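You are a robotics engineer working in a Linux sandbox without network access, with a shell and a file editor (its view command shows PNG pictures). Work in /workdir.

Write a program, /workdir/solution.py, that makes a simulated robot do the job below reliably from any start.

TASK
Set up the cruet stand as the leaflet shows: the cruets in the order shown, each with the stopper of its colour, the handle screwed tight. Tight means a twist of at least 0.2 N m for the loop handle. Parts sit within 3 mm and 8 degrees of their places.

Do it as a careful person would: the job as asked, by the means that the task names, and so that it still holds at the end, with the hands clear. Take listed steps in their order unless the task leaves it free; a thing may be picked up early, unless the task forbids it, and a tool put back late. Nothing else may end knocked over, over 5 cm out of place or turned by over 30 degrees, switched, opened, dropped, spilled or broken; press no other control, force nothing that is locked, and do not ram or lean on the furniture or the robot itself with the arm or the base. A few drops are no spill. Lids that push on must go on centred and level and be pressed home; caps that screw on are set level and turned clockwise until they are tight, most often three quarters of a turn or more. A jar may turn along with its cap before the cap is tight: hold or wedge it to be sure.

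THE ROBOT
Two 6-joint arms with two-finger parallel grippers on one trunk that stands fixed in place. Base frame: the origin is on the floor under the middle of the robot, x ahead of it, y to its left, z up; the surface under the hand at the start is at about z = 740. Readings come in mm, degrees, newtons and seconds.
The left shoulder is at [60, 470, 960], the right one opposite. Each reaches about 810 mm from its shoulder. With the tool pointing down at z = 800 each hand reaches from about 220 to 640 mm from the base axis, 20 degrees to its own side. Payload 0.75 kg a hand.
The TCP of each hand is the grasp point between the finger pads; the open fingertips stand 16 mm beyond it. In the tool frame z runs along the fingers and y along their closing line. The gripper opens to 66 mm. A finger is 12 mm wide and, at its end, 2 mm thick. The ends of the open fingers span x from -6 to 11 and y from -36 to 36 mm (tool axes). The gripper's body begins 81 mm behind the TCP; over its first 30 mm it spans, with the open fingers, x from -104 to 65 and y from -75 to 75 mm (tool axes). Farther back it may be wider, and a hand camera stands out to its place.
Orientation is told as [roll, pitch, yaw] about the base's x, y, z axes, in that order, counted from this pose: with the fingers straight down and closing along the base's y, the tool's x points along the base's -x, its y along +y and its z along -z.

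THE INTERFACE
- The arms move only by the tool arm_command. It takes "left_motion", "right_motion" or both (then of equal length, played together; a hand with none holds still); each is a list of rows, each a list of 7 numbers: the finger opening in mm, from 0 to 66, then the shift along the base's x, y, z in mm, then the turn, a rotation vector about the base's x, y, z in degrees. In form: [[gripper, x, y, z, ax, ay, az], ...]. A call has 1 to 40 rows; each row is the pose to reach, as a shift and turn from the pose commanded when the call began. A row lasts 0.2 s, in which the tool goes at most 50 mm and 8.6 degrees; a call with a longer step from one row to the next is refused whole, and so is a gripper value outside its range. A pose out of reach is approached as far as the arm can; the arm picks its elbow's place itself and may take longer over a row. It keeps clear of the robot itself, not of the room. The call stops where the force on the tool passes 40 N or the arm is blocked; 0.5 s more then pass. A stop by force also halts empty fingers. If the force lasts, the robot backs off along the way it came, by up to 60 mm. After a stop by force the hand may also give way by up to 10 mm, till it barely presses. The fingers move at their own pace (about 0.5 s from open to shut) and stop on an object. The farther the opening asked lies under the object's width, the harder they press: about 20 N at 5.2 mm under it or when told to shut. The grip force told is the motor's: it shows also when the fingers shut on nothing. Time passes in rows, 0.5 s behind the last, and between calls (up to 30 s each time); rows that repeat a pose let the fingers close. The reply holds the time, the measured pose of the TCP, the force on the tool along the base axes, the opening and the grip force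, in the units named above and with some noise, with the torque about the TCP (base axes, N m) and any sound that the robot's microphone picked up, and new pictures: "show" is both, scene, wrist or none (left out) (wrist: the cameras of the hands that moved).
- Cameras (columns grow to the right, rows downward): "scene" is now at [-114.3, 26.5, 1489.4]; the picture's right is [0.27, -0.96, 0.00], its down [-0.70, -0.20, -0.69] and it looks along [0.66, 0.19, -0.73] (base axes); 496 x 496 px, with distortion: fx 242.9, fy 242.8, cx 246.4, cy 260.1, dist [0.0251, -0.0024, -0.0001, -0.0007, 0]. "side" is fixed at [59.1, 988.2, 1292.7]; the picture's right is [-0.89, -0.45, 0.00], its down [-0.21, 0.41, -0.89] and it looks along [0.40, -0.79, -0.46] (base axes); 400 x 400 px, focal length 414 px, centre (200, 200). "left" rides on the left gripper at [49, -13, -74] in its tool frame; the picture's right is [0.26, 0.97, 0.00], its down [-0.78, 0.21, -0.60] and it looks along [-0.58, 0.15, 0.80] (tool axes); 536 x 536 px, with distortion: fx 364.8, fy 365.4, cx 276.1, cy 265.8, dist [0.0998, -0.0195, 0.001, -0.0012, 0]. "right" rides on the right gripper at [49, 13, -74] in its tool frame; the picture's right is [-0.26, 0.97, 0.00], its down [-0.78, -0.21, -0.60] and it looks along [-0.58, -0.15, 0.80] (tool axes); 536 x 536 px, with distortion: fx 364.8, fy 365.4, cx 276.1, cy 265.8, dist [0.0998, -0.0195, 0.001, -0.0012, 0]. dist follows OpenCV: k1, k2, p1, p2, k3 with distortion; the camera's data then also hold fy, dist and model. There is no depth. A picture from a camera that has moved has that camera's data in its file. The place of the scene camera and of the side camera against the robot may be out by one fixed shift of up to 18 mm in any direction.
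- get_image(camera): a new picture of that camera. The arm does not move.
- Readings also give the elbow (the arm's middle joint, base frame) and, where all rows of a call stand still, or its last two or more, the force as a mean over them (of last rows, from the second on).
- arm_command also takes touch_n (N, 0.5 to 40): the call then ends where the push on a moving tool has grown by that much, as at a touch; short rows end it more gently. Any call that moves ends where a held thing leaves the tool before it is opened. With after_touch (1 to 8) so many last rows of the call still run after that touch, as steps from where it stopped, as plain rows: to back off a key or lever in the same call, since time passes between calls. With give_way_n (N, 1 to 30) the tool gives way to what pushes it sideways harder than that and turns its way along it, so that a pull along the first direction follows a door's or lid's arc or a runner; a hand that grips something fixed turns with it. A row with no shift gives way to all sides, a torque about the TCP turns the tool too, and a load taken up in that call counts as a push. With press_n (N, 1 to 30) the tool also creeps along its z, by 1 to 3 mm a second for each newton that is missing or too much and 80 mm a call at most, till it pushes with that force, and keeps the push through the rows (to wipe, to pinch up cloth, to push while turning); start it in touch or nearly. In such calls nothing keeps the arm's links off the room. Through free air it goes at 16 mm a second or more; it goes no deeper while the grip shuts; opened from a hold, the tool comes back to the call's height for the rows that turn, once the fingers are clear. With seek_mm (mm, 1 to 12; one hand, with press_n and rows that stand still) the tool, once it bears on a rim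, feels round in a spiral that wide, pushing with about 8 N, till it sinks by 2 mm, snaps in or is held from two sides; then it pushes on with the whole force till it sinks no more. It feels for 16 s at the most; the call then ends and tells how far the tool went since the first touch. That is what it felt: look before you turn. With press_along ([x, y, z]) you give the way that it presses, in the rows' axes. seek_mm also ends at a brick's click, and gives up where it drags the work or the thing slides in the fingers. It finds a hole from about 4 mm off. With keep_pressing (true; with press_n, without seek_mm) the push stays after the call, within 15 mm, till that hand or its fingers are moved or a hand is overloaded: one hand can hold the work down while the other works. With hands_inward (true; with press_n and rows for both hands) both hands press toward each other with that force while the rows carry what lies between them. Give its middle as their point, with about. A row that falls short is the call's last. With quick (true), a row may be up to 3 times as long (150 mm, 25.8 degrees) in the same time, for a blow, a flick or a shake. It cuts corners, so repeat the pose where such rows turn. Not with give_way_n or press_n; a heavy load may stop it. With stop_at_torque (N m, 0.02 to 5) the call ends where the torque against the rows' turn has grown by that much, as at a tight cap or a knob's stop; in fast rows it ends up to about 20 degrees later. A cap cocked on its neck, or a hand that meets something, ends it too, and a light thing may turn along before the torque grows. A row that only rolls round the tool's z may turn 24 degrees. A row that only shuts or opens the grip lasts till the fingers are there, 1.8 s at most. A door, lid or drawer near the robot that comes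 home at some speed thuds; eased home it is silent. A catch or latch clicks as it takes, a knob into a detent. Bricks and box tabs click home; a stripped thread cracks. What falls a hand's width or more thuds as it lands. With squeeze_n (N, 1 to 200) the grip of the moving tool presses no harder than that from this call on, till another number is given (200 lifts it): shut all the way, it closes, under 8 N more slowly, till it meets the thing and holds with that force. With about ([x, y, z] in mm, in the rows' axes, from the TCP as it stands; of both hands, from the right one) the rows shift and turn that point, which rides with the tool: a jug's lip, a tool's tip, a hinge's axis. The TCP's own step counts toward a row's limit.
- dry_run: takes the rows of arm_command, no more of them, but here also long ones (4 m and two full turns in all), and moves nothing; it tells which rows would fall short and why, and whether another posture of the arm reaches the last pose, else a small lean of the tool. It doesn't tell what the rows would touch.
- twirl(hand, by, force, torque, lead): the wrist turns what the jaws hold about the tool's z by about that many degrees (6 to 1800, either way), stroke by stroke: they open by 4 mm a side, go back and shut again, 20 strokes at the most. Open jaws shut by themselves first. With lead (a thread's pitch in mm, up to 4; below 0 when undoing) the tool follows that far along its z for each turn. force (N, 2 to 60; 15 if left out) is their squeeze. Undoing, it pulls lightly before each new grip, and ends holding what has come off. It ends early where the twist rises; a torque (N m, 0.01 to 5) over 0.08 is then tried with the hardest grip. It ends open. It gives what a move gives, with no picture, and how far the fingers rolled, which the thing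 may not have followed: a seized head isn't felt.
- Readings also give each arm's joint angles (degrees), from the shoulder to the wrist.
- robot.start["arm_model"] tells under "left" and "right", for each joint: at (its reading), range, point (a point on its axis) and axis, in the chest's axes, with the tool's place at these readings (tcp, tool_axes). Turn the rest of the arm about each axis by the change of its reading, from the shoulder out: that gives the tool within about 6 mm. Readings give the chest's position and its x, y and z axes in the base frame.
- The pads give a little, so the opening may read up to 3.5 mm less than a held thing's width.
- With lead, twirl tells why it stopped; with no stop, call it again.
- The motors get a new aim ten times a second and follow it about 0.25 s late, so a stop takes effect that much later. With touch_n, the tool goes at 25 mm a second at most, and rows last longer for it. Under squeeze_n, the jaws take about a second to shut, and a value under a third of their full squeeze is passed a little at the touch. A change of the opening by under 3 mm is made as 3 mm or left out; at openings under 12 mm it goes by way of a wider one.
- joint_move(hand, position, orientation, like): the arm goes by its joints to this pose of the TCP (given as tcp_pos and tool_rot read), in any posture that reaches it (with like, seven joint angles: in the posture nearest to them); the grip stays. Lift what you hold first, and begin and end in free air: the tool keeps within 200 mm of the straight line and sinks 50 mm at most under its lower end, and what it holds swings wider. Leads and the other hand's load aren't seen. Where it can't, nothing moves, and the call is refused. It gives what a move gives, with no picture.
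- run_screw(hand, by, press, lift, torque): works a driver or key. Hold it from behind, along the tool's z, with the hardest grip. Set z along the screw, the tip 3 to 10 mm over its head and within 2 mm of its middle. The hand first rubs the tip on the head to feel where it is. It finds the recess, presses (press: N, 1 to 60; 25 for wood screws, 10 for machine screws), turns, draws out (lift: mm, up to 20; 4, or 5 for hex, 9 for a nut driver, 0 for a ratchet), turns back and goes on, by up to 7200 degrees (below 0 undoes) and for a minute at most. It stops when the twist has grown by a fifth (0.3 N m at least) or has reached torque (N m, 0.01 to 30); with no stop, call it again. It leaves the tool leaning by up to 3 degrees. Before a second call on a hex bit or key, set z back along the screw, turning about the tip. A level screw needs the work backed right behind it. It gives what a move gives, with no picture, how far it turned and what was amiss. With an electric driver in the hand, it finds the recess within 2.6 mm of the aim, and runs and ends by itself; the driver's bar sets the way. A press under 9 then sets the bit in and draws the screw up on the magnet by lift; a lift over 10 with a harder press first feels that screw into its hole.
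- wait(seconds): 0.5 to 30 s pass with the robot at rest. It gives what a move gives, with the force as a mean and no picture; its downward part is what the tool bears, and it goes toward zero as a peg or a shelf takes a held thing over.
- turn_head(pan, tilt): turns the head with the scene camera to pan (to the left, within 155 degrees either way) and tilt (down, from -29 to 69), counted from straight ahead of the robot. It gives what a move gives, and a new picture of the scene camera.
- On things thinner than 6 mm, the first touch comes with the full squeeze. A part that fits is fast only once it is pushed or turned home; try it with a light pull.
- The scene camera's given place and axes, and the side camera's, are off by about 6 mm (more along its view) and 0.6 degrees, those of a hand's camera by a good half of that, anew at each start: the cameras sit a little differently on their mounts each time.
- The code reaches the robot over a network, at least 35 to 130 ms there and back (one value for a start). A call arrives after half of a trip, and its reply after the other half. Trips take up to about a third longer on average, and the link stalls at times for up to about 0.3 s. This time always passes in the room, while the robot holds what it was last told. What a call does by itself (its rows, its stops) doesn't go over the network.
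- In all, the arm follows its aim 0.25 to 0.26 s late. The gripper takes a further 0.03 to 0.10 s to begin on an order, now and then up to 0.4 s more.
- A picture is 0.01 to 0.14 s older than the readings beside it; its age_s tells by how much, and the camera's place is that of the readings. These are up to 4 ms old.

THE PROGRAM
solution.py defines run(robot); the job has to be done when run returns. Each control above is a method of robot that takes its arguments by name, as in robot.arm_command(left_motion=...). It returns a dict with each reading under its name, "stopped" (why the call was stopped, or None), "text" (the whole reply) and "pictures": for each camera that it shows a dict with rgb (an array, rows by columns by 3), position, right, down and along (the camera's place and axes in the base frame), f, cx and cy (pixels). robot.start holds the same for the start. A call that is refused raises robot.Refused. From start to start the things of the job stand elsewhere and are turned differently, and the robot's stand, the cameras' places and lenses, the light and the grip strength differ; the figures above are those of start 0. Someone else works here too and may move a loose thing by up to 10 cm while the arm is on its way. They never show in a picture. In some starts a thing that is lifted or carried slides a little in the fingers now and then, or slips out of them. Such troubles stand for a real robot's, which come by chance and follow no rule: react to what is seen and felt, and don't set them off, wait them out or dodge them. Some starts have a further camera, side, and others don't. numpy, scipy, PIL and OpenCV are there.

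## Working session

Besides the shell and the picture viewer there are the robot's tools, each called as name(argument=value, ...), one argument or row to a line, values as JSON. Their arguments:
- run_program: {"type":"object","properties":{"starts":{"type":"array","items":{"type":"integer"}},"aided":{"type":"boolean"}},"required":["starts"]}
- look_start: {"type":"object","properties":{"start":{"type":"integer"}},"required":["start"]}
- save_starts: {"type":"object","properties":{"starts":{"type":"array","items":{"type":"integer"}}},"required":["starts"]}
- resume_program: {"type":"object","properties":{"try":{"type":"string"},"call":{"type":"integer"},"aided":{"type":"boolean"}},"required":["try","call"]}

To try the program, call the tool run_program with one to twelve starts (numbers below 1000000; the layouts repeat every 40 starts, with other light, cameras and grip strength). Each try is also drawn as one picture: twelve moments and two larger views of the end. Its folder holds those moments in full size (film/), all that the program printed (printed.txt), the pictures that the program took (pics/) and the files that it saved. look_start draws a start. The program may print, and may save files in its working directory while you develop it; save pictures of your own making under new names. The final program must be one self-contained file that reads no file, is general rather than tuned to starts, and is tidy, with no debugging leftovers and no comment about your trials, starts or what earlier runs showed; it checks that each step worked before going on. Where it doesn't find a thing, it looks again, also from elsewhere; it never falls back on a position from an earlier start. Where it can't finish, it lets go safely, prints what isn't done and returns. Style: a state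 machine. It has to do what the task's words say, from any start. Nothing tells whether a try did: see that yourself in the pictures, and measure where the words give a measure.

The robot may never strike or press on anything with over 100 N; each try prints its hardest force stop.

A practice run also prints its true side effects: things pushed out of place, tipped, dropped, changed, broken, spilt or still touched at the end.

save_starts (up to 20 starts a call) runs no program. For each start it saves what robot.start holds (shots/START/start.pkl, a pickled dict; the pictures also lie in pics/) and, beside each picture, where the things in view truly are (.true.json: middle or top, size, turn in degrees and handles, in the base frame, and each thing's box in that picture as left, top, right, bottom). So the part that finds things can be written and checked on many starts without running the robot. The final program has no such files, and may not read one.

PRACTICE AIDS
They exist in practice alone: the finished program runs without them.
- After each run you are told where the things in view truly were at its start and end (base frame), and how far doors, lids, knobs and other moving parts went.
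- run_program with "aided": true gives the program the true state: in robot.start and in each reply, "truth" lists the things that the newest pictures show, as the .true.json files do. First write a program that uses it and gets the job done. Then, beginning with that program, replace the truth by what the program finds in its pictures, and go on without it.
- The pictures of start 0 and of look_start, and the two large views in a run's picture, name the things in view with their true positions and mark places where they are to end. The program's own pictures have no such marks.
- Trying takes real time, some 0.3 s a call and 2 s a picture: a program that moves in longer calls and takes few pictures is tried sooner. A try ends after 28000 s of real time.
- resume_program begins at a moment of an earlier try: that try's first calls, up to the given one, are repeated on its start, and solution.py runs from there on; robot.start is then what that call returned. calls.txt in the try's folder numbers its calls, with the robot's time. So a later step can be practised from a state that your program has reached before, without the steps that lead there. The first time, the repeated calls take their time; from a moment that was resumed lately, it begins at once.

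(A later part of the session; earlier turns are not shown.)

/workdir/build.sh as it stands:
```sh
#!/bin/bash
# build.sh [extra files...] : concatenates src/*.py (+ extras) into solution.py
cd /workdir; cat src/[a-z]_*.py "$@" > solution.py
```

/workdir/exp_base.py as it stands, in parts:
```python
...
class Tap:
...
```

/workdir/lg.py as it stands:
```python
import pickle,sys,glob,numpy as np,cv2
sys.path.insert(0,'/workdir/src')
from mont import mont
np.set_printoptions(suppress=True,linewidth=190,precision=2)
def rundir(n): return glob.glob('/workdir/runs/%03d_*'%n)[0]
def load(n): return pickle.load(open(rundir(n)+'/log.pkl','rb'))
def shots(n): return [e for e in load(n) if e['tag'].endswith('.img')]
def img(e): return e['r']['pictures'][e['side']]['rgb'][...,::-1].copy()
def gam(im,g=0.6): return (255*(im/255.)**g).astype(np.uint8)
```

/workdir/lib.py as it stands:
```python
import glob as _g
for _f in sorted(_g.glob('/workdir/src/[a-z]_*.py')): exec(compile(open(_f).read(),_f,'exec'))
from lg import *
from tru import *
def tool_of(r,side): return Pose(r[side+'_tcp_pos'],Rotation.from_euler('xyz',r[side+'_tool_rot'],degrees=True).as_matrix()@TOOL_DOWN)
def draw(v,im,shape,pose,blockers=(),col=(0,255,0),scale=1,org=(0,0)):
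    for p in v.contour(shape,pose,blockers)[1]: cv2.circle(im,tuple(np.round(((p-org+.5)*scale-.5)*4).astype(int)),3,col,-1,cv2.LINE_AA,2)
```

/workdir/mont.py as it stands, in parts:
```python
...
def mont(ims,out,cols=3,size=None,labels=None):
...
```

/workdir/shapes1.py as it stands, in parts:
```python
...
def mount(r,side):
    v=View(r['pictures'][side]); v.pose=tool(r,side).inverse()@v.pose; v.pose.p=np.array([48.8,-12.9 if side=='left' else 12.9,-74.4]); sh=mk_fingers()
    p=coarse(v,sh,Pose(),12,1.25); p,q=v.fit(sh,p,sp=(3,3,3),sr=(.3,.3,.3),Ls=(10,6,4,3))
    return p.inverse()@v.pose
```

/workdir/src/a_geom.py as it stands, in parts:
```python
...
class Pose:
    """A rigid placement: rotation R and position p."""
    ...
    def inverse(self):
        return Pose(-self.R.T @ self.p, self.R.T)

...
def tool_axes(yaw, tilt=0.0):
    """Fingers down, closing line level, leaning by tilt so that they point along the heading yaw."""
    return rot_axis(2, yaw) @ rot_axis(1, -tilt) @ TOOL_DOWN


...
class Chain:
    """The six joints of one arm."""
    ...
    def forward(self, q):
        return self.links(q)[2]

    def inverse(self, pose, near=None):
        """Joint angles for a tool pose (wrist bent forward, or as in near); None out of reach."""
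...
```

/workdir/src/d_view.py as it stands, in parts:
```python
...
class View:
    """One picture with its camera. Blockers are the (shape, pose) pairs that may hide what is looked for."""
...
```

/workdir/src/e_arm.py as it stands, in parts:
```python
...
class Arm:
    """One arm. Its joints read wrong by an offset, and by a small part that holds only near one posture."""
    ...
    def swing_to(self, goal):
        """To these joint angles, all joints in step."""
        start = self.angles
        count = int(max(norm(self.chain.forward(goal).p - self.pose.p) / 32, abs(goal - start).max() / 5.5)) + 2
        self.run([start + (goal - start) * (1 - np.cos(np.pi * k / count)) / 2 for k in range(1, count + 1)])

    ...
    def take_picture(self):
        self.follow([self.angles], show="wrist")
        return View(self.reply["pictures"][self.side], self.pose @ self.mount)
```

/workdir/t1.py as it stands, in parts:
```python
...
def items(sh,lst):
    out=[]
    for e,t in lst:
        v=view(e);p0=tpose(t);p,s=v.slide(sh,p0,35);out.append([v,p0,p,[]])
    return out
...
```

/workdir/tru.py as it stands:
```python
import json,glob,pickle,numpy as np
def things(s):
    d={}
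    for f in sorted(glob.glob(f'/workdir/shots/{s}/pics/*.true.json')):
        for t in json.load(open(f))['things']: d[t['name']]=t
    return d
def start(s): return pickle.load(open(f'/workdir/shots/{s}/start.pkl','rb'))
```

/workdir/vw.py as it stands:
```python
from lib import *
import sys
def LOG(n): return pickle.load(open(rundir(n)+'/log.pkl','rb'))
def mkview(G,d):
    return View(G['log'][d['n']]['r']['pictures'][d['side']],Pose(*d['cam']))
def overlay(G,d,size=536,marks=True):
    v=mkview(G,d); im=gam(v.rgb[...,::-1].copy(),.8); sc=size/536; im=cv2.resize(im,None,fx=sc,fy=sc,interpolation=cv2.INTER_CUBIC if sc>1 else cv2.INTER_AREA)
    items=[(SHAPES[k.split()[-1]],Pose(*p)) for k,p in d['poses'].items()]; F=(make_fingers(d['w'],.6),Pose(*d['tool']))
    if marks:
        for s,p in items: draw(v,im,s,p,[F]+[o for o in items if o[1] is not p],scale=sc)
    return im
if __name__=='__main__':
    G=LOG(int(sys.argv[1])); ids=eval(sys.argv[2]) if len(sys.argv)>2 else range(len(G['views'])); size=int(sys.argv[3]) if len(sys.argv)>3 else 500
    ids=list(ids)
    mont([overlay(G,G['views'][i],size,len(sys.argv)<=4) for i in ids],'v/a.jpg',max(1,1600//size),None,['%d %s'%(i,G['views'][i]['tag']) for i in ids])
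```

run_program(
  starts=[29],
  aided=true,
)

```text
start 29: the program ran to its end; ended at 297 s after 155 calls; force stops 0; side effects: none; picture: runs/019_start29/film.png
truly, at the start (base frame, mm): cruet stand middle [483.0, 226.0, 778.0], turned 32.0 degrees; ring frame middle [435.0, 435.0, 751.0], turned -85.0 degrees; pink cruet middle [322.0, 175.0, 785.0], turned 61.0 degrees; pink stopper middle [347.0, 110.0, 759.0], turned 145.0 degrees; green cruet middle [524.0, 40.0, 785.0], turned -179.0 degrees; green stopper middle [293.0, 87.0, 759.0], turned 139.0 degrees; yellow cruet middle [408.0, 82.0, 785.0], turned 171.0 degrees; yellow stopper middle [306.0, -201.0, 759.0], turned -143.0 degrees; blue cruet middle [508.0, -21.0, 785.0], turned -9.0 degrees; blue stopper middle [463.0, -197.0, 759.0], turned -126.0 degrees; loop handle middle [304.0, 231.0, 749.0], turned -114.0 degrees; drilled stopper block middle [345.0, -25.0, 752.0], turned -90.0 degrees; cruet leaflet middle [724.0, 429.0, 873.0], turned -90.0 degrees; large tree tier middle [450.0, -340.0, 770.0], turned -79.0 degrees; candelabra leaflet middle [726.0, 1.0, 873.0], turned 90.0 degrees
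truly, at the end (base frame, mm): cruet stand middle [484.0, 219.0, 778.0], turned 15.0 degrees; ring frame middle [485.0, 219.0, 793.0], turned -165.0 degrees; pink cruet middle [322.0, 174.0, 785.0], turned 61.0 degrees; pink stopper middle [347.0, 110.0, 759.0], turned 145.0 degrees; green cruet middle [524.0, 40.0, 785.0], turned -179.0 degrees; green stopper middle [293.0, 87.0, 759.0], turned 139.0 degrees; yellow cruet middle [408.0, 82.0, 785.0], turned 171.0 degrees; yellow stopper middle [306.0, -201.0, 759.0], turned -143.0 degrees; blue cruet middle [508.0, -21.0, 785.0], turned -9.0 degrees; blue stopper middle [463.0, -197.0, 759.0], turned -126.0 degrees; loop handle middle [484.0, 219.0, 855.0], turned 102.0 degrees; medium tree tier middle [360.0, -500.0, 769.0], turned -79.0 degrees; large tree tier middle [450.0, -340.0, 770.0], turned -79.0 degrees; pointed tree top middle [510.0, -500.0, 771.0], turned -79.0 degrees; cruet leaflet middle [724.0, 429.0, 873.0], turned -90.0 degrees; drilled stopper block middle [345.0, -25.0, 752.0], turned -90.0 degrees
tilt 0.2 F [-0.2  0.5  7.5] 159.1
   press [0.1 1.4 0.5] yaw 0.0 tilt 0.2 F [-1.8  0.   9.5] 162.0
  in held 0.46/0.93 d[-0.  -0.3  0.1 -0.7  0.2  0.2]
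   seen [0.1 0.4 0.7] yaw 0.2 tilt 1.0 F [-3.9  2.5 -1.4] 162.8
   handle c[483.0, 226.0, 858.0] yaw -29.0 tilt 0 z[807.0, 909.0] stand c[483.0, 226.0, 778.0] yaw 32.0 tilt 0 z[740.0, 817.0]
turn -180.0 [482.6 223.8 893. ] [-1.4, -2.3, 3.8] [0.0, 0.27, 0.09] 43.4  170.7 handle c[483.0, 226.0, 858.0] yaw 151.0 tilt 0 z[807.0, 908.0] 32.0 [483.0, 226.0, 778.0]
turn -180.0 [482.4 223.8 893.2] [-3.7, 0.6, 0.6] [-0.08, 0.06, 0.1] 43.4  186.3 handle c[483.0, 226.0, 857.0] yaw -28.0 tilt 0 z[806.0, 908.0] 32.0 [483.0, 226.0, 778.0]
turn -180.0 [481.6 223.3 893.6] [-4.3, 1.0, 2.4] [0.03, 0.05, 0.03] 43.4  202.0 handle c[482.0, 225.0, 857.0] yaw 152.0 tilt 0 z[806.0, 907.0] 31.0 [482.0, 225.0, 778.0]
turn -179.0 [479.8 222.6 893.6] [-3.2, -2.1, 4.9] [0.01, 0.24, 0.1] 43.4  217.7 handle c[480.0, 225.0, 856.0] yaw -27.0 tilt 0 z[805.0, 907.0] 29.0 [480.0, 225.0, 779.0]
turn -179.0 [479.6 223.3 892.7] [-2.2, -2.1, 2.1] [0.14, 0.16, 0.07] 43.4  233.3 handle c[480.0, 226.0, 856.0] yaw 154.0 tilt 0 z[805.0, 907.0] 28.0 [480.0, 226.0, 779.0]
turn -179.0 [478.9 223.5 892.1] [-6.1, -0.1, 2.1] [0.13, 0.09, 0.05] 43.4  249.0 handle c[480.0, 227.0, 855.0] yaw -26.0 tilt 0 z[805.0, 906.0] 25.0 [479.0, 227.0, 779.0]
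turn -179.0 [481.5 225.6 892.7] [-5.1, 0.9, 7.2] [-0.01, -0.15, 0.04] 43.2  264.9 handle c[482.0, 228.0, 855.0] yaw 156.0 tilt 0 z[804.0, 906.0] 22.0 [482.0, 228.0, 779.0]
turn -125.0 [482.7 227.6 893.1] [0.0, -0.5, 0.3] [0.05, 0.03, 0.05] 7.4 stopped in row 26 (left hand): the torque grew by the amount 280.8 handle c[486.0, 223.0, 855.0] yaw 123.0 tilt 0 z[804.0, 905.0] 26.0 [486.0, 223.0, 778.0]
 more -7.5 [483.  227.9 893.2] [-3.6, 2.1, 1.2] [-0.01, 0.1, 0.24] 7.5 stopped in row 9 (left hand): the torque grew by the amount  handle c[486.0, 223.0, 855.0] yaw 117.0 tilt 0 z[804.0, 905.0] 26.0 [486.0, 223.0, 778.0]
 more -21.0 [483.3 228.  893. ] [1.3, -1.7, 1.2] [0.02, 0.64, 0.69] 12.2  handle c[486.0, 222.0, 855.0] yaw 110.0 tilt 0 z[804.0, 905.0] 22.0 [486.0, 222.0, 779.0]
 more -21.7 [482.8 228.9 893.4] [-5.3, 2.0, 0.8] [-0.1, 0.34, 0.62] 16.3  handle c[484.0, 219.0, 855.0] yaw 102.0 tilt 0 z[804.0, 905.0] 15.0 [484.0, 219.0, 778.0]
{'name': 'loop handle', 'centre': [484.0, 219.0, 855.0], 'size': [47.0, 28.0, 101.0], 'yaw': 102.0, 'tilt': 0, 'foot_top_z': [804.0, 905.0]}
  end frame? 0.16 9; green stopper? 0.18 5
```

```bash
cd /workdir
cut -c1-170 runs/019_start29/printed.txt | sed -n 16,44p; python3 - <<'E'
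from vw import *
G=LOG(19); print([(i,d['tag']) for i,d in enumerate(G['views'])][12:])
E
python3 vw.py 19 "[13,16,17,18,19,20,21,22,23,25,27,28]" 400
```

```text
pick handle miss [ 0.2 -0.1 -1.3] [-0.1 -0.1 -1. ]
 width 12.5 26.1
  lifted held 0.44/0.42 d[-0.4 -0.3 -0.3 -0.5 -0.4  0. ]
  handle c[301.0, 231.0, 787.0] yaw -114.0 tilt 96 z[768.0, 806.0] est [347.2 211.2 792.4] 96.52507862798137
  above held 0.46/0.43 d[ 0.7 -0.6 -0.7 -0.6  2.  -0.6]
down [469.5 399.4 754.4] tilt 96.8 F [0.5 1.  6.5] M [-0.02  0.05  0.02] w 12.5 None
  down held 0.45/0.42 d[ 0.1  0.1 -0.1 -1.3  2.1 -0.6]
seen [469.3 399.4 754.5] tilt 97.0 F [3.4 0.1 2.9] M [ 0.12  0.23 -0.03] w 12.3 None
   handle c[448.0, 446.0, 749.0] yaw -155.0 tilt 96 z[729.0, 769.0] est [468.8 399.8 754. ]
pick handle miss [0.5 0.2 0.2] [-0.4  0.   0.2]
 width 11.5 25.8
  lifted held 0.36/0.69 d[ 0.3 -0.3 -0.3  0.3 -0.8  0.5]
  handle c[446.0, 445.0, 786.0] yaw -155.0 tilt 96 z[766.0, 806.0] est [467.7 398.2 791.8] 96.59652891735293
  above held 0.46/0.70 d[ 0.1 -0.1 -0.1 -0.1  0.3 -2.3]
down [397.7 450.8 747. ] tilt 0.6 F [1.2 0.6 1. ] M [0.07 0.17 0.01] w 11.5 None
  down held 0.46/0.70 d[-0.3  0.4 -0.5 -0.2 -0.2 -0.5]
seen [397.7 450.7 746.1] tilt 0.4 F [-2.3  0.9 -0.6] M [0.02 0.11 0.03] w 11.5 None
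   handle c[400.0, 453.0, 791.0] yaw -100.0 tilt 0 z[740.0, 841.0] est [398.9 452.1 743.4]
handle c[400.0, 453.0, 791.0] yaw -100.0 tilt 0 z[740.0, 841.0]
pick handle miss [ 0.6  0.  -0.4] [ 0.2 -0.2  0.4]
 width 43.4 26.0
  lifted held 0.47/0.94 d[ 2.1  0.2 -2.8 -0.6  0.   1.3]
  handle c[397.0, 455.0, 827.0] yaw -100.0 tilt 1 z[776.0, 878.0] est [398.2 454.8 775. ] 0.37311816344249715
  over held 0.48/0.94 d[ 0.   0.1 -0.  -0.   0.1  0. ]
  near held 0.46/0.94 d[-0.   0.   0.1  0.1 -0.   0. ]
   ready [ 0.   0.3 23.5] yaw 0.4 tilt 0.1 F [ 0.5 -0.9  1. ] 154.5
   entry [ 0.4 -0.2 18.9] yaw -0.1 tilt 0.1 F [ 2.3 -1.6  3.3] 155.8
   touch stopped in row 10 (l [-0.2  1.4  0.7] yaw 0.0 tilt 0.2 F [-0.2  0.5  7.5] 159.1
   press [0.1 1.4 0.5] yaw 0.0 tilt 0.2 F [-1.8  0.   9.5] 162.0
[(12, 'lifted'), (13, 'above'), (14, 'down'), (15, 'released'), (16, 'hover90'), (17, 'hover35'), (18, 'at'), (19, 'lifted'), (20, 'above'), (21, 'down'), (22, 'released'), (23, 'hover90'), (24, 'hover35'), (25, 'at'), (26, 'lifted'), (27, 'over'), (28, 'near'), (29, 'in'), (30, 'end')]
```

View /workdir/v/a.jpg

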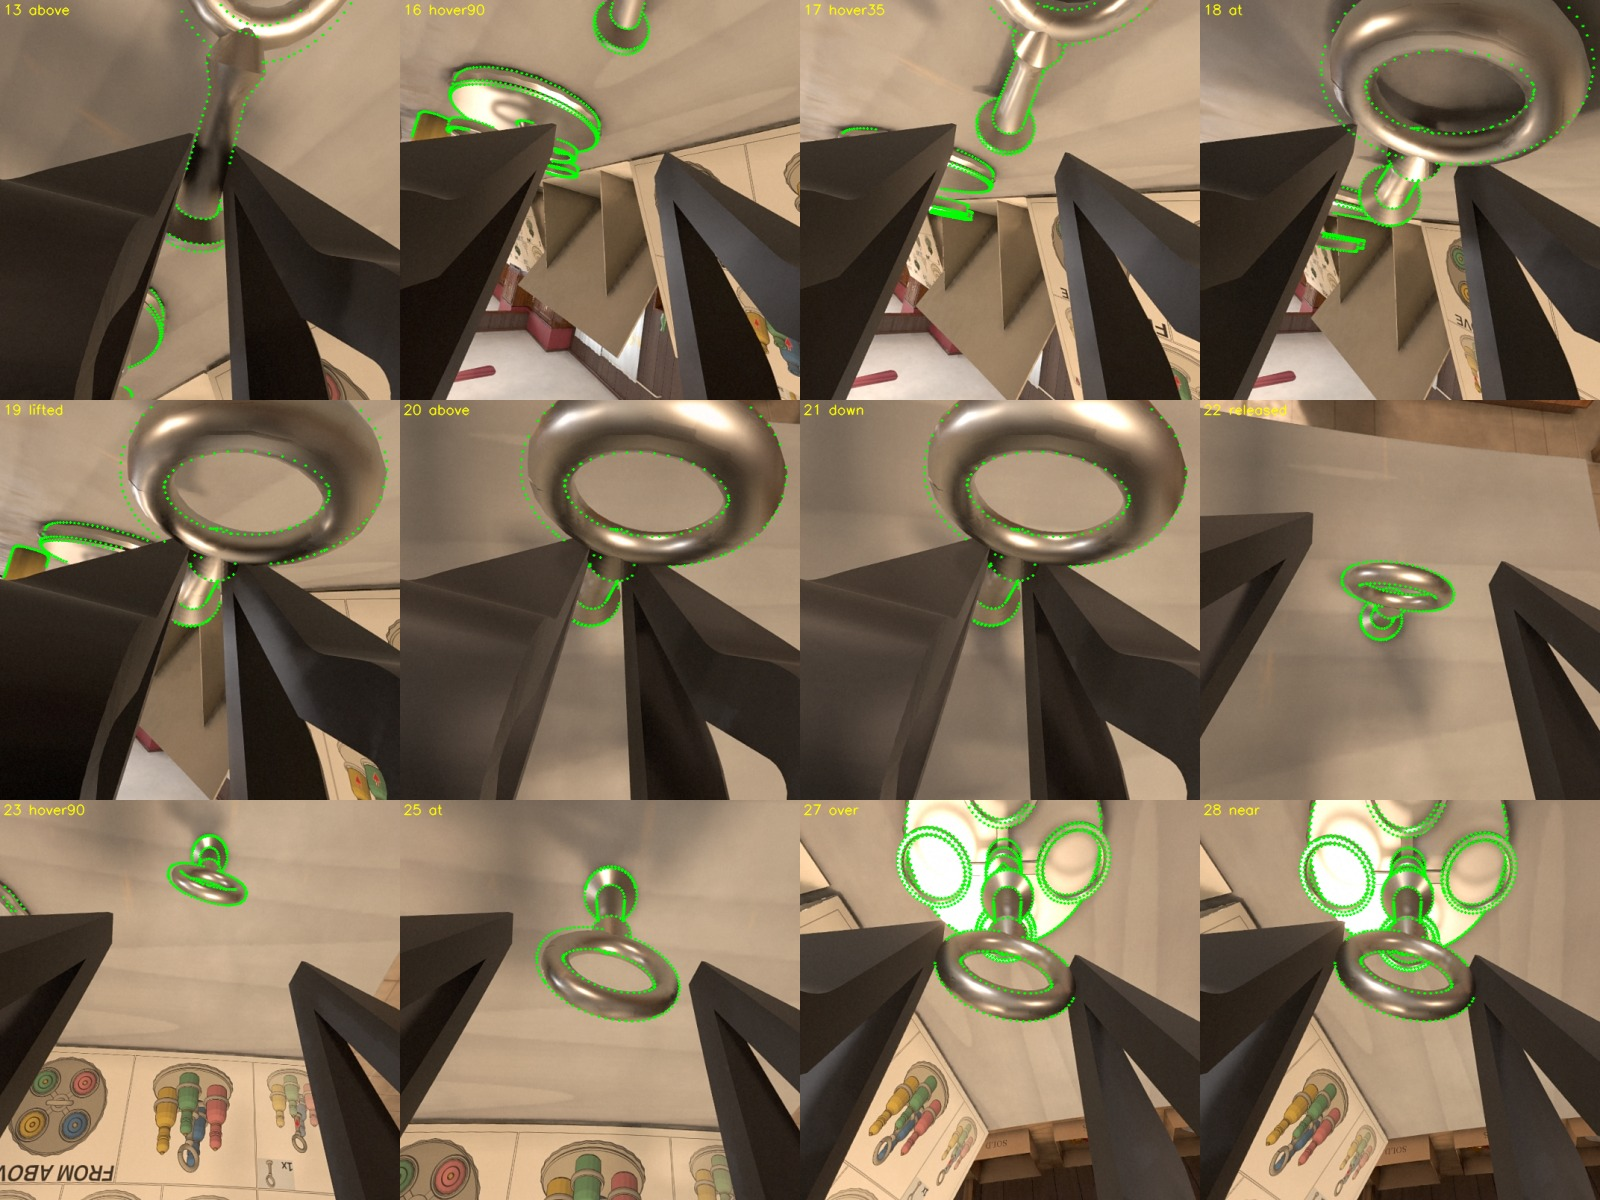

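```bash
cd /workdir && cat > exp6.py <<'E'
def run(robot):
    tap=Tap(robot); A={s:Arm(tap,s) for s in('left','right')}; out=[]
    park=lambda a:a.swing_to(a.chain.inverse(Pose([360,-440*a.chain.sign,1020],tool_axes(0))))
    for s,a in A.items(): out.append(dict(side=s,pic=robot.start['pictures'][s],q=a.reading,mount=(a.mount.p,a.mount.R),w=a.width))
    park(A['right'])
    for s,a in A.items():
        for x,y,t in((330,130,-10),(400,110,20),(420,340,20),(350,440,-10)):
            a.swing_to(a.chain.inverse(Pose([x,-y*a.chain.sign,1000],tool_axes(0,t)))); a.take_picture()
            out.append(dict(side=s,pic=a.reply['pictures'][s],q=a.reading,mount=(a.mount.p,a.mount.R),w=a.width))
    pickle.dump(dict(views=out,truth=tap.truth),open('survey.pkl','wb'))
    robot.turn_head(pan=150,tilt=-20)
    for a in A.values(): a.swing_to(a.chain.inverse(Pose([400,-640*a.chain.sign,1080],tool_axes(-40*a.chain.sign,0))))
E
./build.sh exp_base.py exp6.py; python3 mock.py 3; python3 - <<'E'
from lib import *
C=Chain('left')
for x,y,t in((330,130,-10),(400,110,20),(420,340,20),(350,440,-10),(360,440,0)): print(C.inverse(Pose([x,y,1000],tool_axes(0,t))))
for n in('ring frame','cruet stand','loop handle'):
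    P=np.array([things(s)[n]['centre'] for s in range(40) if n in things(s)]); print(n,P.min(0),P.max(0))
E
```

```text
ok 22 calls 0 pics
[48.14 19.7  75.18  7.43 91.81 47.94]
[ 52.96  18.77  78.34 -16.75  71.3   56.74]
[ 24.02  -5.8  110.65  -9.54  57.13  27.94]
[  5.28  -4.98 107.96   0.92  86.97   5.15]
[  5.71  -9.65 112.38  -0.    77.27   5.71]
ring frame [338. 121. 751.] [583. 485. 751.]
cruet stand [309. -42. 778.] [568. 272. 778.]
loop handle [293. -80. 746.] [604. 411. 749.]
```

run_program(
  starts=[1,3,4,5,6,7,11,15,20,26,32,36],
  aided=true,
)

```text
start 1: the program ran to its end; ended at 35 s after 22 calls; force stops 0; side effects: none; picture: runs/020_start1/film.png
truly, at the start (base frame, mm): cruet stand middle [568.0, 199.0, 778.0], turned 105.0 degrees; ring frame middle [553.0, 413.0, 751.0], turned -153.0 degrees; pink cruet middle [415.0, -117.0, 785.0], turned -141.0 degrees; pink stopper middle [429.0, 179.0, 759.0], turned 169.0 degrees; green cruet middle [658.0, -130.0, 785.0], turned 110.0 degrees; green stopper middle [405.0, 93.0, 759.0], turned -111.0 degrees; yellow cruet middle [398.0, -206.0, 785.0], turned 20.0 degrees; yellow stopper middle [608.0, -201.0, 759.0], turned -135.0 degrees; blue cruet middle [571.0, 53.0, 785.0], turned 170.0 degrees; blue stopper middle [554.0, -150.0, 750.0], turned -91.0 degrees; loop handle middle [385.0, 323.0, 749.0], turned 15.0 degrees; drilled stopper block middle [502.0, -73.0, 752.0], turned -89.0 degrees
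truly, at the end (base frame, mm): cruet stand middle [568.0, 199.0, 778.0], turned 105.0 degrees; ring frame middle [553.0, 413.0, 751.0], turned -153.0 degrees; pink cruet middle [415.0, -117.0, 785.0], turned -141.0 degrees; pink stopper middle [429.0, 179.0, 759.0], turned 169.0 degrees; green cruet middle [658.0, -130.0, 785.0], turned 110.0 degrees; green stopper middle [405.0, 93.0, 759.0], turned -111.0 degrees; yellow cruet middle [398.0, -206.0, 785.0], turned 20.0 degrees; yellow stopper middle [608.0, -201.0, 759.0], turned -135.0 degrees; blue cruet middle [571.0, 53.0, 785.0], turned 170.0 degrees; blue stopper middle [554.0, -150.0, 750.0], turned -91.0 degrees; loop handle middle [385.0, 323.0, 749.0], turned 15.0 degrees; medium tree tier middle [460.0, -550.0, 769.0], turned -79.0 degrees; pointed tree top middle [610.0, -550.0, 771.0], turned -79.0 degrees; large tree tier middle [550.0, -390.0, 770.0], turned -79.0 degrees

start 3: the program ran to its end; ended at 35 s after 22 calls; force stops 0; side effects: none; picture: runs/020_start3/film.png
truly, at the start (base frame, mm): cruet stand middle [509.0, 10.0, 778.0], turned 84.0 degrees; ring frame middle [495.0, 201.0, 751.0], turned 141.0 degrees; pink cruet middle [567.0, -271.0, 785.0], turned -89.0 degrees; pink stopper middle [355.0, -41.0, 759.0], turned -75.0 degrees; green cruet middle [566.0, -150.0, 785.0], turned 41.0 degrees; green stopper middle [498.0, -266.0, 759.0], turned -26.0 degrees; yellow cruet middle [553.0, -365.0, 785.0], turned -33.0 degrees; yellow stopper middle [288.0, -326.0, 759.0], turned 53.0 degrees; blue cruet middle [443.0, -334.0, 785.0], turned 13.0 degrees; blue stopper middle [289.0, -278.0, 759.0], turned 116.0 degrees; loop handle middle [345.0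, 255.0, 749.0], turned 163.0 degrees; large tree tier middle [450.0, -540.0, 770.0], turned -79.0 degrees; drilled stopper block middle [345.0, -225.0, 752.0], turned -90.0 degrees; candelabra leaflet middle [726.0, -199.0, 873.0], turned 90.0 degrees; tree leaflet middle [723.0, -631.0, 873.0], turned -90.0 degrees; pointed tree top middle [510.0, -700.0, 771.0], turned -79.0 degrees
truly, at the end (base frame, mm): cruet stand middle [509.0, 10.0, 778.0], turned 84.0 degrees; ring frame middle [495.0, 201.0, 751.0], turned 141.0 degrees; pink cruet middle [567.0, -271.0, 785.0], turned -89.0 degrees; pink stopper middle [355.0, -41.0, 759.0], turned -75.0 degrees; green cruet middle [566.0, -150.0, 785.0], turned 41.0 degrees; yellow cruet middle [553.0, -365.0, 785.0], turned -33.0 degrees; yellow stopper middle [288.0, -326.0, 759.0], turned 53.0 degrees; blue cruet middle [443.0, -334.0, 785.0], turned 13.0 degrees; blue stopper middle [289.0, -278.0, 759.0], turned 116.0 degrees; loop handle middle [345.0, 255.0, 749.0], turned 163.0 degrees; medium tree tier middle [360.0, -700.0, 769.0], turned -79.0 degrees; large tree tier middle [450.0, -540.0, 770.0], turned -79.0 degrees; pointed tree top middle [510.0, -700.0, 771.0], turned -79.0 degrees; tree leaflet middle [723.0, -631.0, 873.0], turned -90.0 degrees

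start 4: the program ran to its end; ended at 36 s after 22 calls; force stops 0; side effects: none; picture: runs/020_start4/film.png
truly, at the start (base frame, mm): cruet stand middle [471.0, 93.0, 778.0], turned -76.0 degrees; ring frame middle [496.0, 320.0, 751.0], turned 62.0 degrees; pink cruet middle [413.0, -124.0, 785.0], turned -57.0 degrees; pink stopper middle [286.0, -288.0, 750.0], turned -81.0 degrees; green cruet middle [333.0, 62.0, 785.0], turned -120.0 degrees; green stopper middle [497.0, -57.0, 759.0], turned 73.0 degrees; yellow cruet middle [468.0, -195.0, 785.0], turned -86.0 degrees; yellow stopper middle [282.0, -171.0, 759.0], turned 86.0 degrees; blue cruet middle [319.0, 140.0, 785.0], turned -22.0 degrees; blue stopper middle [424.0, -347.0, 759.0], turned -6.0 degrees; loop handle middle [339.0, 251.0, 749.0], turned 121.0 degrees; drilled stopper block middle [345.0, -175.0, 752.0], turned -90.0 degrees; cruet leaflet middle [727.0, 281.0, 873.0], turned -91.0 degrees; candelabra leaflet middle [726.0, -149.0, 873.0], turned 90.0 degrees
truly, at the end (base frame, mm): cruet stand middle [471.0, 93.0, 778.0], turned -76.0 degrees; ring frame middle [496.0, 320.0, 751.0], turned 62.0 degrees; pink cruet middle [413.0, -124.0, 785.0], turned -57.0 degrees; pink stopper middle [286.0, -288.0, 750.0], turned -81.0 degrees; green cruet middle [333.0, 62.0, 785.0], turned -120.0 degrees; green stopper middle [497.0, -57.0, 759.0], turned 73.0 degrees; yellow cruet middle [468.0, -195.0, 785.0], turned -86.0 degrees; yellow stopper middle [282.0, -171.0, 759.0], turned 86.0 degrees; blue cruet middle [319.0, 140.0, 785.0], turned -22.0 degrees; blue stopper middle [424.0, -347.0, 759.0], turned -6.0 degrees; loop handle middle [339.0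, 251.0, 749.0], turned 121.0 degrees; medium tree tier middle [360.0, -650.0, 769.0], turned -79.0 degrees; pointed tree top middle [510.0, -650.0, 771.0], turned -79.0 degrees; large tree tier middle [450.0, -490.0, 770.0], turned -79.0 degrees; tree leaflet middle [724.0, -581.0, 873.0], turned -90.0 degrees

start 5: the program ran to its end; ended at 36 s after 22 calls; force stops 0; side effects: none; picture: runs/020_start5/film.png
truly, at the start (base frame, mm): cruet stand middle [523.0, -42.0, 778.0], turned 6.0 degrees; ring frame middle [532.0, 121.0, 751.0], turned -179.0 degrees; pink cruet middle [454.0, -206.0, 785.0], turned 93.0 degrees; pink stopper middle [288.0, 1.0, 759.0], turned 164.0 degrees; green cruet middle [416.0, -287.0, 785.0], turned -116.0 degrees; green stopper middle [400.0, -57.0, 759.0], turned 11.0 degrees; yellow cruet middle [580.0, -164.0, 785.0], turned -93.0 degrees; yellow stopper middle [478.0, -275.0, 759.0], turned 36.0 degrees; blue cruet middle [394.0, 87.0, 785.0], turned -59.0 degrees; blue stopper middle [350.0, 15.0, 759.0], turned 154.0 degrees; loop handle middle [460.0, 270.0, 749.0], turned -120.0 degrees; drilled stopper block middle [345.0, -225.0, 752.0], turned -90.0 degrees; candelabra leaflet middle [726.0, -199.0, 873.0], turned 90.0 degrees; large tree tier middle [450.0, -540.0, 770.0], turned -79.0 degrees
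truly, at the end (base frame, mm): cruet stand middle [523.0, -42.0, 778.0], turned 6.0 degrees; ring frame middle [532.0, 121.0, 751.0], turned -179.0 degrees; pink cruet middle [454.0, -206.0, 785.0], turned 93.0 degrees; pink stopper middle [288.0, 1.0, 759.0], turned 164.0 degrees; green cruet middle [416.0, -287.0, 785.0], turned -116.0 degrees; green stopper middle [400.0, -57.0, 759.0], turned 11.0 degrees; yellow cruet middle [580.0, -164.0, 785.0], turned -93.0 degrees; blue cruet middle [394.0, 87.0, 785.0], turned -59.0 degrees; blue stopper middle [350.0, 15.0, 759.0], turned 154.0 degrees; loop handle middle [460.0, 270.0, 749.0], turned -120.0 degrees; medium tree tier middle [360.0, -700.0, 769.0], turned -79.0 degrees; large tree tier middle [450.0, -540.0, 770.0], turned -79.0 degrees; pointed tree top middle [510.0, -700.0, 771.0], turned -79.0 degrees; tree leaflet middle [724.0, -631.0, 873.0], turned -90.0 degrees

start 6: the program ran to its end; ended at 35 s after 22 calls; force stops 0; side effects: none; picture: runs/020_start6/film.png
truly, at the start (base frame, mm): cruet stand middle [416.0, 114.0, 778.0], turned -92.0 degrees; ring frame middle [408.0, 378.0, 751.0], turned -78.0 degrees; pink cruet middle [546.0, -180.0, 785.0], turned 58.0 degrees; pink stopper middle [266.0, -42.0, 759.0], turned 104.0 degrees; green cruet middle [550.0, 140.0, 785.0], turned -32.0 degrees; green stopper middle [487.0, -291.0, 759.0], turned 64.0 degrees; yellow cruet middle [294.0, -159.0, 785.0], turned 70.0 degrees; yellow stopper middle [300.0, 16.0, 759.0], turned -79.0 degrees; blue cruet middle [300.0, 118.0, 785.0], turned -78.0 degrees; blue stopper middle [349.0, -25.0, 750.0], turned 2.0 degrees; loop handle middle [535.0, -28.0,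 749.0], turned -118.0 degrees; drilled stopper block middle [364.0, -152.0, 752.0], turned -88.0 degrees; large tree tier middle [450.0, -440.0, 770.0], turned -79.0 degrees; candelabra leaflet middle [726.0, -99.0, 873.0], turned 90.0 degrees
truly, at the end (base frame, mm): cruet stand middle [416.0, 114.0, 778.0], turned -92.0 degrees; ring frame middle [408.0, 378.0, 751.0], turned -78.0 degrees; pink cruet middle [546.0, -180.0, 785.0], turned 58.0 degrees; pink stopper middle [266.0, -42.0, 759.0], turned 104.0 degrees; green cruet middle [550.0, 140.0, 785.0], turned -32.0 degrees; green stopper middle [487.0, -291.0, 759.0], turned 64.0 degrees; yellow cruet middle [294.0, -159.0, 785.0], turned 70.0 degrees; yellow stopper middle [300.0, 16.0, 759.0], turned -79.0 degrees; blue cruet middle [300.0, 118.0, 785.0], turned -78.0 degrees; blue stopper middle [349.0, -25.0, 750.0], turned 2.0 degrees; loop handle middle [535.0, -28.0, 749.0], turned -118.0 degrees; medium tree tier middle [360.0, -600.0, 769.0], turned -79.0 degrees; pointed tree top middle [510.0, -600.0, 771.0], turned -79.0 degrees; large tree tier middle [450.0, -440.0, 770.0], turned -79.0 degrees; tree leaflet middle [723.0, -531.0, 873.0], turned -90.0 degrees

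start 7: the program ran to its end; ended at 34 s after 22 calls; force stops 0; side effects: none; picture: runs/020_start7/film.png
truly, at the start (base frame, mm): cruet stand middle [554.0, 195.0, 778.0], turned -81.0 degrees; ring frame middle [436.0, 415.0, 751.0], turned 168.0 degrees; pink cruet middle [309.0, 80.0, 785.0], turned -28.0 degrees; pink stopper middle [336.0, -110.0, 759.0], turned -45.0 degrees; green cruet middle [487.0, -131.0, 785.0], turned 29.0 degrees; green stopper middle [342.0, -265.0, 759.0], turned 78.0 degrees; yellow cruet middle [602.0, -68.0, 785.0], turned -53.0 degrees; yellow stopper middle [389.0, 135.0, 759.0], turned 83.0 degrees; blue cruet middle [519.0, -221.0, 785.0], turned -111.0 degrees; blue stopper middle [527.0, 35.0, 759.0], turned 89.0 degrees; loop handle middle [604.0, 34.0, 749.0], turned 11.0 degrees; drilled stopper block middle [395.0, -75.0, 752.0], turned -90.0 degrees; large tree tier middle [500.0, -390.0, 770.0], turned -79.0 degrees
truly, at the end (base frame, mm): cruet stand middle [554.0, 195.0, 778.0], turned -81.0 degrees; ring frame middle [436.0, 415.0, 751.0], turned 168.0 degrees; pink cruet middle [309.0, 80.0, 785.0], turned -28.0 degrees; pink stopper middle [336.0, -110.0, 759.0], turned -45.0 degrees; green cruet middle [487.0, -131.0, 785.0], turned 29.0 degrees; green stopper middle [342.0, -265.0, 759.0], turned 78.0 degrees; yellow cruet middle [602.0, -68.0, 785.0], turned -53.0 degrees; yellow stopper middle [389.0, 135.0, 759.0], turned 83.0 degrees; blue cruet middle [519.0, -221.0, 785.0], turned -111.0 degrees; blue stopper middle [527.0, 35.0, 759.0], turned 89.0 degrees; loop handle middle [604.0, 34.0, 749.0], turned 11.0 degrees; medium tree tier middle [410.0, -550.0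, 769.0], turned -79.0 degrees; pointed tree top middle [560.0, -550.0, 771.0], turned -79.0 degrees; large tree tier middle [500.0, -390.0, 770.0], turned -79.0 degrees

start 11: the program ran to its end; ended at 35 s after 22 calls; force stops 0; side effects: none; picture: runs/020_start11/film.png
truly, at the start (base frame, mm): cruet stand middle [370.0, 137.0, 778.0], turned -90.0 degrees; ring frame middle [470.0, 363.0, 751.0], turned -3.0 degrees; pink cruet middle [573.0, 4.0, 785.0], turned -68.0 degrees; pink stopper middle [476.0, 48.0, 759.0], turned 11.0 degrees; green cruet middle [535.0, -116.0, 785.0], turned 66.0 degrees; green stopper middle [430.0, -260.0, 759.0], turned -115.0 degrees; yellow cruet middle [458.0, -182.0, 785.0], turned -38.0 degrees; yellow stopper middle [356.0, -237.0, 759.0], turned -22.0 degrees; blue cruet middle [449.0, -116.0, 785.0], turned 103.0 degrees; blue stopper middle [289.0, -52.0, 759.0], turned 110.0 degrees; loop handle middle [523.0, 159.0, 749.0], turned 174.0 degrees; drilled stopper block middle [345.0, -75.0, 752.0], turned -90.0 degrees; large tree tier middle [450.0, -390.0, 770.0], turned -79.0 degrees; candelabra leaflet middle [726.0, -49.0, 873.0], turned 90.0 degrees
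truly, at the end (base frame, mm): cruet stand middle [370.0, 137.0, 778.0], turned -90.0 degrees; ring frame middle [470.0, 363.0, 751.0], turned -3.0 degrees; pink cruet middle [573.0, 4.0, 785.0], turned -68.0 degrees; pink stopper middle [476.0, 48.0, 759.0], turned 11.0 degrees; green cruet middle [535.0, -116.0, 785.0], turned 66.0 degrees; green stopper middle [430.0, -260.0, 759.0], turned -115.0 degrees; yellow cruet middle [458.0, -182.0, 785.0], turned -38.0 degrees; yellow stopper middle [356.0, -237.0, 759.0], turned -22.0 degrees; blue cruet middle [449.0, -116.0, 785.0], turned 103.0 degrees; blue stopper middle [289.0, -52.0, 759.0], turned 110.0 degrees; loop handle middle [523.0, 159.0, 749.0], turned 174.0 degrees; medium tree tier middle [360.0, -550.0, 769.0], turned -79.0 degrees; pointed tree top middle [510.0, -550.0, 771.0], turned -79.0 degrees; large tree tier middle [450.0, -390.0, 770.0], turned -79.0 degrees; tree leaflet middle [724.0, -481.0, 873.0], turned -90.0 degrees

start 15: the program ran to its end; ended at 35 s after 22 calls; force stops 0; side effects: none; picture: runs/020_start15/film.png
truly, at the start (base frame, mm): cruet stand middle [450.0, 15.0, 778.0], turned -90.0 degrees; ring frame middle [522.0, 288.0, 751.0], turned 84.0 degrees; pink cruet middle [313.0, -46.0, 785.0], turned -85.0 degrees; pink stopper middle [582.0, 74.0, 759.0], turned -113.0 degrees; green cruet middle [296.0, 67.0, 785.0], turned -17.0 degrees; green stopper middle [450.0, -126.0, 759.0], turned 135.0 degrees; yellow cruet middle [572.0, -115.0, 785.0], turned 124.0 degrees; yellow stopper middle [290.0, 3.0, 759.0], turned -160.0 degrees; blue cruet middle [517.0, -303.0, 785.0], turned -138.0 degrees; blue stopper middle [282.0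, -337.0, 759.0], turned 13.0 degrees; loop handle middle [373.0, 177.0, 749.0], turned -144.0 degrees; drilled stopper block middle [345.0, -225.0, 752.0], turned -90.0 degrees; cruet leaflet middle [724.0, 229.0, 873.0], turned -90.0 degrees
truly, at the end (base frame, mm): cruet stand middle [450.0, 15.0, 778.0], turned -90.0 degrees; ring frame middle [522.0, 288.0, 751.0], turned 84.0 degrees; pink cruet middle [313.0, -46.0, 785.0], turned -85.0 degrees; pink stopper middle [582.0, 74.0, 759.0], turned -113.0 degrees; green cruet middle [296.0, 67.0, 785.0], turned -17.0 degrees; green stopper middle [450.0, -126.0, 759.0], turned 135.0 degrees; yellow cruet middle [572.0, -115.0, 785.0], turned 124.0 degrees; yellow stopper middle [290.0, 3.0, 759.0], turned -160.0 degrees; blue cruet middle [517.0, -303.0, 785.0], turned -138.0 degrees; blue stopper middle [282.0, -337.0, 759.0], turned 13.0 degrees; loop handle middle [373.0, 177.0, 749.0], turned -144.0 degrees; medium tree tier middle [360.0, -700.0, 769.0], turned -79.0 degrees; large tree tier middle [450.0, -540.0, 770.0], turned -79.0 degrees; pointed tree top middle [510.0, -700.0, 771.0], turned -79.0 degrees; tree leaflet middle [724.0, -631.0, 873.0], turned -90.0 degrees

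start 20: the program ran to its end; ended at 36 s after 22 calls; force stops 0; side effects: none; picture: runs/020_start20/film.png
truly, at the start (base frame, mm): cruet stand middle [425.0, 84.0, 778.0], turned -162.0 degrees; ring frame middle [486.0, 283.0, 751.0], turned 60.0 degrees; pink cruet middle [578.0, -238.0, 785.0], turned -6.0 degrees; pink stopper middle [386.0, -378.0, 759.0], turned 54.0 degrees; green cruet middle [440.0, -108.0, 785.0], turned 171.0 degrees; green stopper middle [432.0, -411.0, 759.0], turned 144.0 degrees; yellow cruet middle [569.0, -95.0, 785.0], turned 63.0 degrees; yellow stopper middle [297.0, -192.0, 759.0], turned 33.0 degrees; blue cruet middle [474.0, -227.0, 785.0], turned 133.0 degrees; blue stopper middle [289.0, 7.0, 759.0], turned 14.0 degrees; loop handle middle [324.0, -80.0, 749.0], turned 59.0 degrees; drilled stopper block middle [345.0, -225.0, 752.0], turned -90.0 degrees; large tree tier middle [450.0, -540.0, 770.0], turned -79.0 degrees
truly, at the end (base frame, mm): cruet stand middle [425.0, 84.0, 778.0], turned -162.0 degrees; ring frame middle [486.0, 283.0, 751.0], turned 60.0 degrees; pink cruet middle [578.0, -238.0, 785.0], turned -6.0 degrees; pink stopper middle [386.0, -378.0, 759.0], turned 54.0 degrees; green cruet middle [440.0, -108.0, 785.0], turned 171.0 degrees; green stopper middle [432.0, -411.0, 759.0], turned 144.0 degrees; yellow cruet middle [569.0, -95.0, 785.0], turned 63.0 degrees; yellow stopper middle [297.0, -192.0, 759.0], turned 33.0 degrees; blue cruet middle [474.0, -227.0, 785.0], turned 133.0 degrees; blue stopper middle [289.0, 7.0, 759.0], turned 14.0 degrees; loop handle middle [324.0, -80.0, 749.0], turned 59.0 degrees; medium tree tier middle [360.0, -700.0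, 769.0], turned -79.0 degrees; pointed tree top middle [510.0, -700.0, 771.0], turned -79.0 degrees; large tree tier middle [450.0, -540.0, 770.0], turned -79.0 degrees; tree leaflet middle [723.0, -631.0, 873.0], turned -90.0 degrees

start 26: the program ran to its end; ended at 35 s after 22 calls; force stops 0; side effects: none; picture: runs/020_start26/film.png
truly, at the start (base frame, mm): cruet stand middle [501.0, 60.0, 778.0], turned -109.0 degrees; ring frame middle [498.0, 271.0, 751.0], turned -68.0 degrees; pink cruet middle [627.0, -107.0, 785.0], turned 51.0 degrees; pink stopper middle [612.0, -372.0, 759.0], turned -111.0 degrees; green cruet middle [543.0, -115.0, 785.0], turned -80.0 degrees; green stopper middle [417.0, -100.0, 759.0], turned -7.0 degrees; yellow cruet middle [559.0, -253.0, 785.0], turned 93.0 degrees; yellow stopper middle [371.0, -401.0, 759.0], turned 149.0 degrees; blue cruet middle [494.0, -195.0, 785.0], turned -98.0 degrees; blue stopper middle [561.0, -378.0, 759.0], turned 100.0 degrees; loop handle middle [323.0, -68.0, 746.0], turned 55.0 degrees; drilled stopper block middle [395.0, -225.0, 752.0], turned -90.0 degrees
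truly, at the end (base frame, mm): cruet stand middle [501.0, 60.0, 778.0], turned -109.0 degrees; ring frame middle [498.0, 271.0, 751.0], turned -68.0 degrees; pink cruet middle [627.0, -107.0, 785.0], turned 51.0 degrees; pink stopper middle [612.0, -372.0, 759.0], turned -111.0 degrees; green cruet middle [543.0, -115.0, 785.0], turned -80.0 degrees; green stopper middle [417.0, -100.0, 759.0], turned -7.0 degrees; yellow cruet middle [559.0, -253.0, 785.0], turned 93.0 degrees; yellow stopper middle [371.0, -401.0, 759.0], turned 149.0 degrees; blue cruet middle [494.0, -195.0, 785.0], turned -98.0 degrees; blue stopper middle [561.0, -378.0, 759.0], turned 100.0 degrees; loop handle middle [323.0, -68.0, 746.0], turned 55.0 degrees; medium tree tier middle [410.0, -700.0, 769.0], turned -79.0 degrees; large tree tier middle [500.0, -540.0, 770.0], turned -79.0 degrees; pointed tree top middle [560.0, -700.0, 771.0], turned -79.0 degrees; tree leaflet middle [773.0, -631.0, 873.0], turned -90.0 degrees

start 32: the program ran to its end; ended at 34 s after 22 calls; force stops 0; side effects: none; picture: runs/020_start32/film.png
truly, at the start (base frame, mm): cruet stand middle [493.0, 93.0, 778.0], turned 2.0 degrees; ring frame middle [583.0, 292.0, 751.0], turned -161.0 degrees; pink cruet middle [493.0, -118.0, 785.0], turned 97.0 degrees; pink stopper middle [361.0, -20.0, 751.0], turned 149.0 degrees; green cruet middle [459.0, -32.0, 785.0], turned -48.0 degrees; green stopper middle [545.0, -93.0, 759.0], turned 101.0 degrees; yellow cruet middle [391.0, -306.0, 785.0], turned 117.0 degrees; yellow stopper middle [615.0, -34.0, 759.0], turned -147.0 degrees; blue cruet middle [590.0, -217.0, 785.0], turned 5.0 degrees; blue stopper middle [447.0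, 235.0, 759.0], turned 107.0 degrees; loop handle middle [416.0, 301.0, 749.0], turned -93.0 degrees; drilled stopper block middle [360.0, -143.0, 752.0], turned -95.0 degrees
truly, at the end (base frame, mm): cruet stand middle [493.0, 93.0, 778.0], turned 2.0 degrees; ring frame middle [583.0, 292.0, 751.0], turned -161.0 degrees; pink cruet middle [493.0, -118.0, 785.0], turned 97.0 degrees; pink stopper middle [361.0, -20.0, 751.0], turned 149.0 degrees; green cruet middle [459.0, -32.0, 785.0], turned -48.0 degrees; green stopper middle [545.0, -93.0, 759.0], turned 101.0 degrees; yellow cruet middle [391.0, -306.0, 785.0], turned 117.0 degrees; yellow stopper middle [615.0, -34.0, 759.0], turned -147.0 degrees; blue cruet middle [590.0, -217.0, 785.0], turned 5.0 degrees; blue stopper middle [447.0, 235.0, 759.0], turned 107.0 degrees; loop handle middle [416.0, 301.0, 749.0], turned -93.0 degrees; medium tree tier middle [410.0, -650.0, 769.0], turned -79.0 degrees; pointed tree top middle [560.0, -650.0, 771.0], turned -79.0 degrees; large tree tier middle [500.0, -490.0, 770.0], turned -79.0 degrees

start 36: the program ran to its end; ended at 35 s after 22 calls; force stops 0; side effects: none; picture: runs/020_start36/film.png
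truly, at the start (base frame, mm): cruet stand middle [448.0, 88.0, 778.0], turned -90.0 degrees; ring frame middle [411.0, 291.0, 751.0], turned -145.0 degrees; pink cruet middle [416.0, -63.0, 785.0], turned 128.0 degrees; pink stopper middle [569.0, -1.0, 759.0], turned 166.0 degrees; green cruet middle [554.0, -65.0, 785.0], turned -179.0 degrees; green stopper middle [528.0, -185.0, 759.0], turned 177.0 degrees; yellow cruet middle [282.0, -157.0, 785.0], turned -21.0 degrees; yellow stopper middle [319.0, -271.0, 759.0], turned -122.0 degrees; blue cruet middle [465.0, -137.0, 785.0], turned 28.0 degrees; blue stopper middle [502.0, -226.0, 759.0], turned 131.0 degrees; loop handle middle [306.0, 125.0, 749.0], turned -153.0 degrees; drilled stopper block middle [345.0, -125.0, 752.0], turned -90.0 degrees; large tree tier middle [450.0, -440.0, 770.0], turned -79.0 degrees
truly, at the end (base frame, mm): cruet stand middle [448.0, 88.0, 778.0], turned -90.0 degrees; ring frame middle [411.0, 291.0, 751.0], turned -145.0 degrees; pink cruet middle [416.0, -63.0, 785.0], turned 128.0 degrees; pink stopper middle [569.0, -1.0, 759.0], turned 166.0 degrees; green cruet middle [554.0, -65.0, 785.0], turned -179.0 degrees; green stopper middle [528.0, -185.0, 759.0], turned 177.0 degrees; yellow cruet middle [282.0, -157.0, 785.0], turned -21.0 degrees; yellow stopper middle [319.0, -271.0, 759.0], turned -122.0 degrees; blue cruet middle [465.0, -137.0, 785.0], turned 28.0 degrees; blue stopper middle [502.0, -226.0, 759.0], turned 131.0 degrees; loop handle middle [306.0, 125.0, 749.0], turned -153.0 degrees; medium tree tier middle [360.0, -600.0, 769.0], turned -79.0 degrees; pointed tree top middle [510.0, -600.0, 771.0], turned -79.0 degrees; tree leaflet middle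 [724.0, -531.0, 873.0], turned -90.0 degrees
```

```bash
cd /workdir && cat > sv.py <<'E'
from lib import *
SS=[1,3,4,5,6,7,11,15,20,26,32,36]
def survey(s,run=20):
    D=pickle.load(open('runs/%03d_start%d/survey.pkl'%(run,s),'rb')); V=[]
    for d in D['views']:
        T=Chain(d['side']).forward(d['q']); v=View(d['pic'],T@Pose(*d['mount'])); v.tool=T; v.w=d['w']; v.side=d['side']; v.q=d['q']; V.append(v)
    return V,D['truth']
E
python3 - <<'E'
from sv import *
V,T=survey(26); print(T['loop handle'])
mont([v.rgb[...,::-1] for v in V[2:]],'v/a.jpg',4,400)
mont([pickle.load(open('runs/020_start%d/survey.pkl'%s,'rb'))['views'][7]['pic']['rgb'][...,::-1] for s in SS],'v/b.jpg',4,400,SS)
E
```

```text
{'name': 'loop handle', 'centre': [323.0, -68.0, 746.0], 'size': [47.0, 28.0, 101.0], 'yaw': 55.0, 'tilt': 91, 'foot_top_z': [731.0, 761.0]}
```

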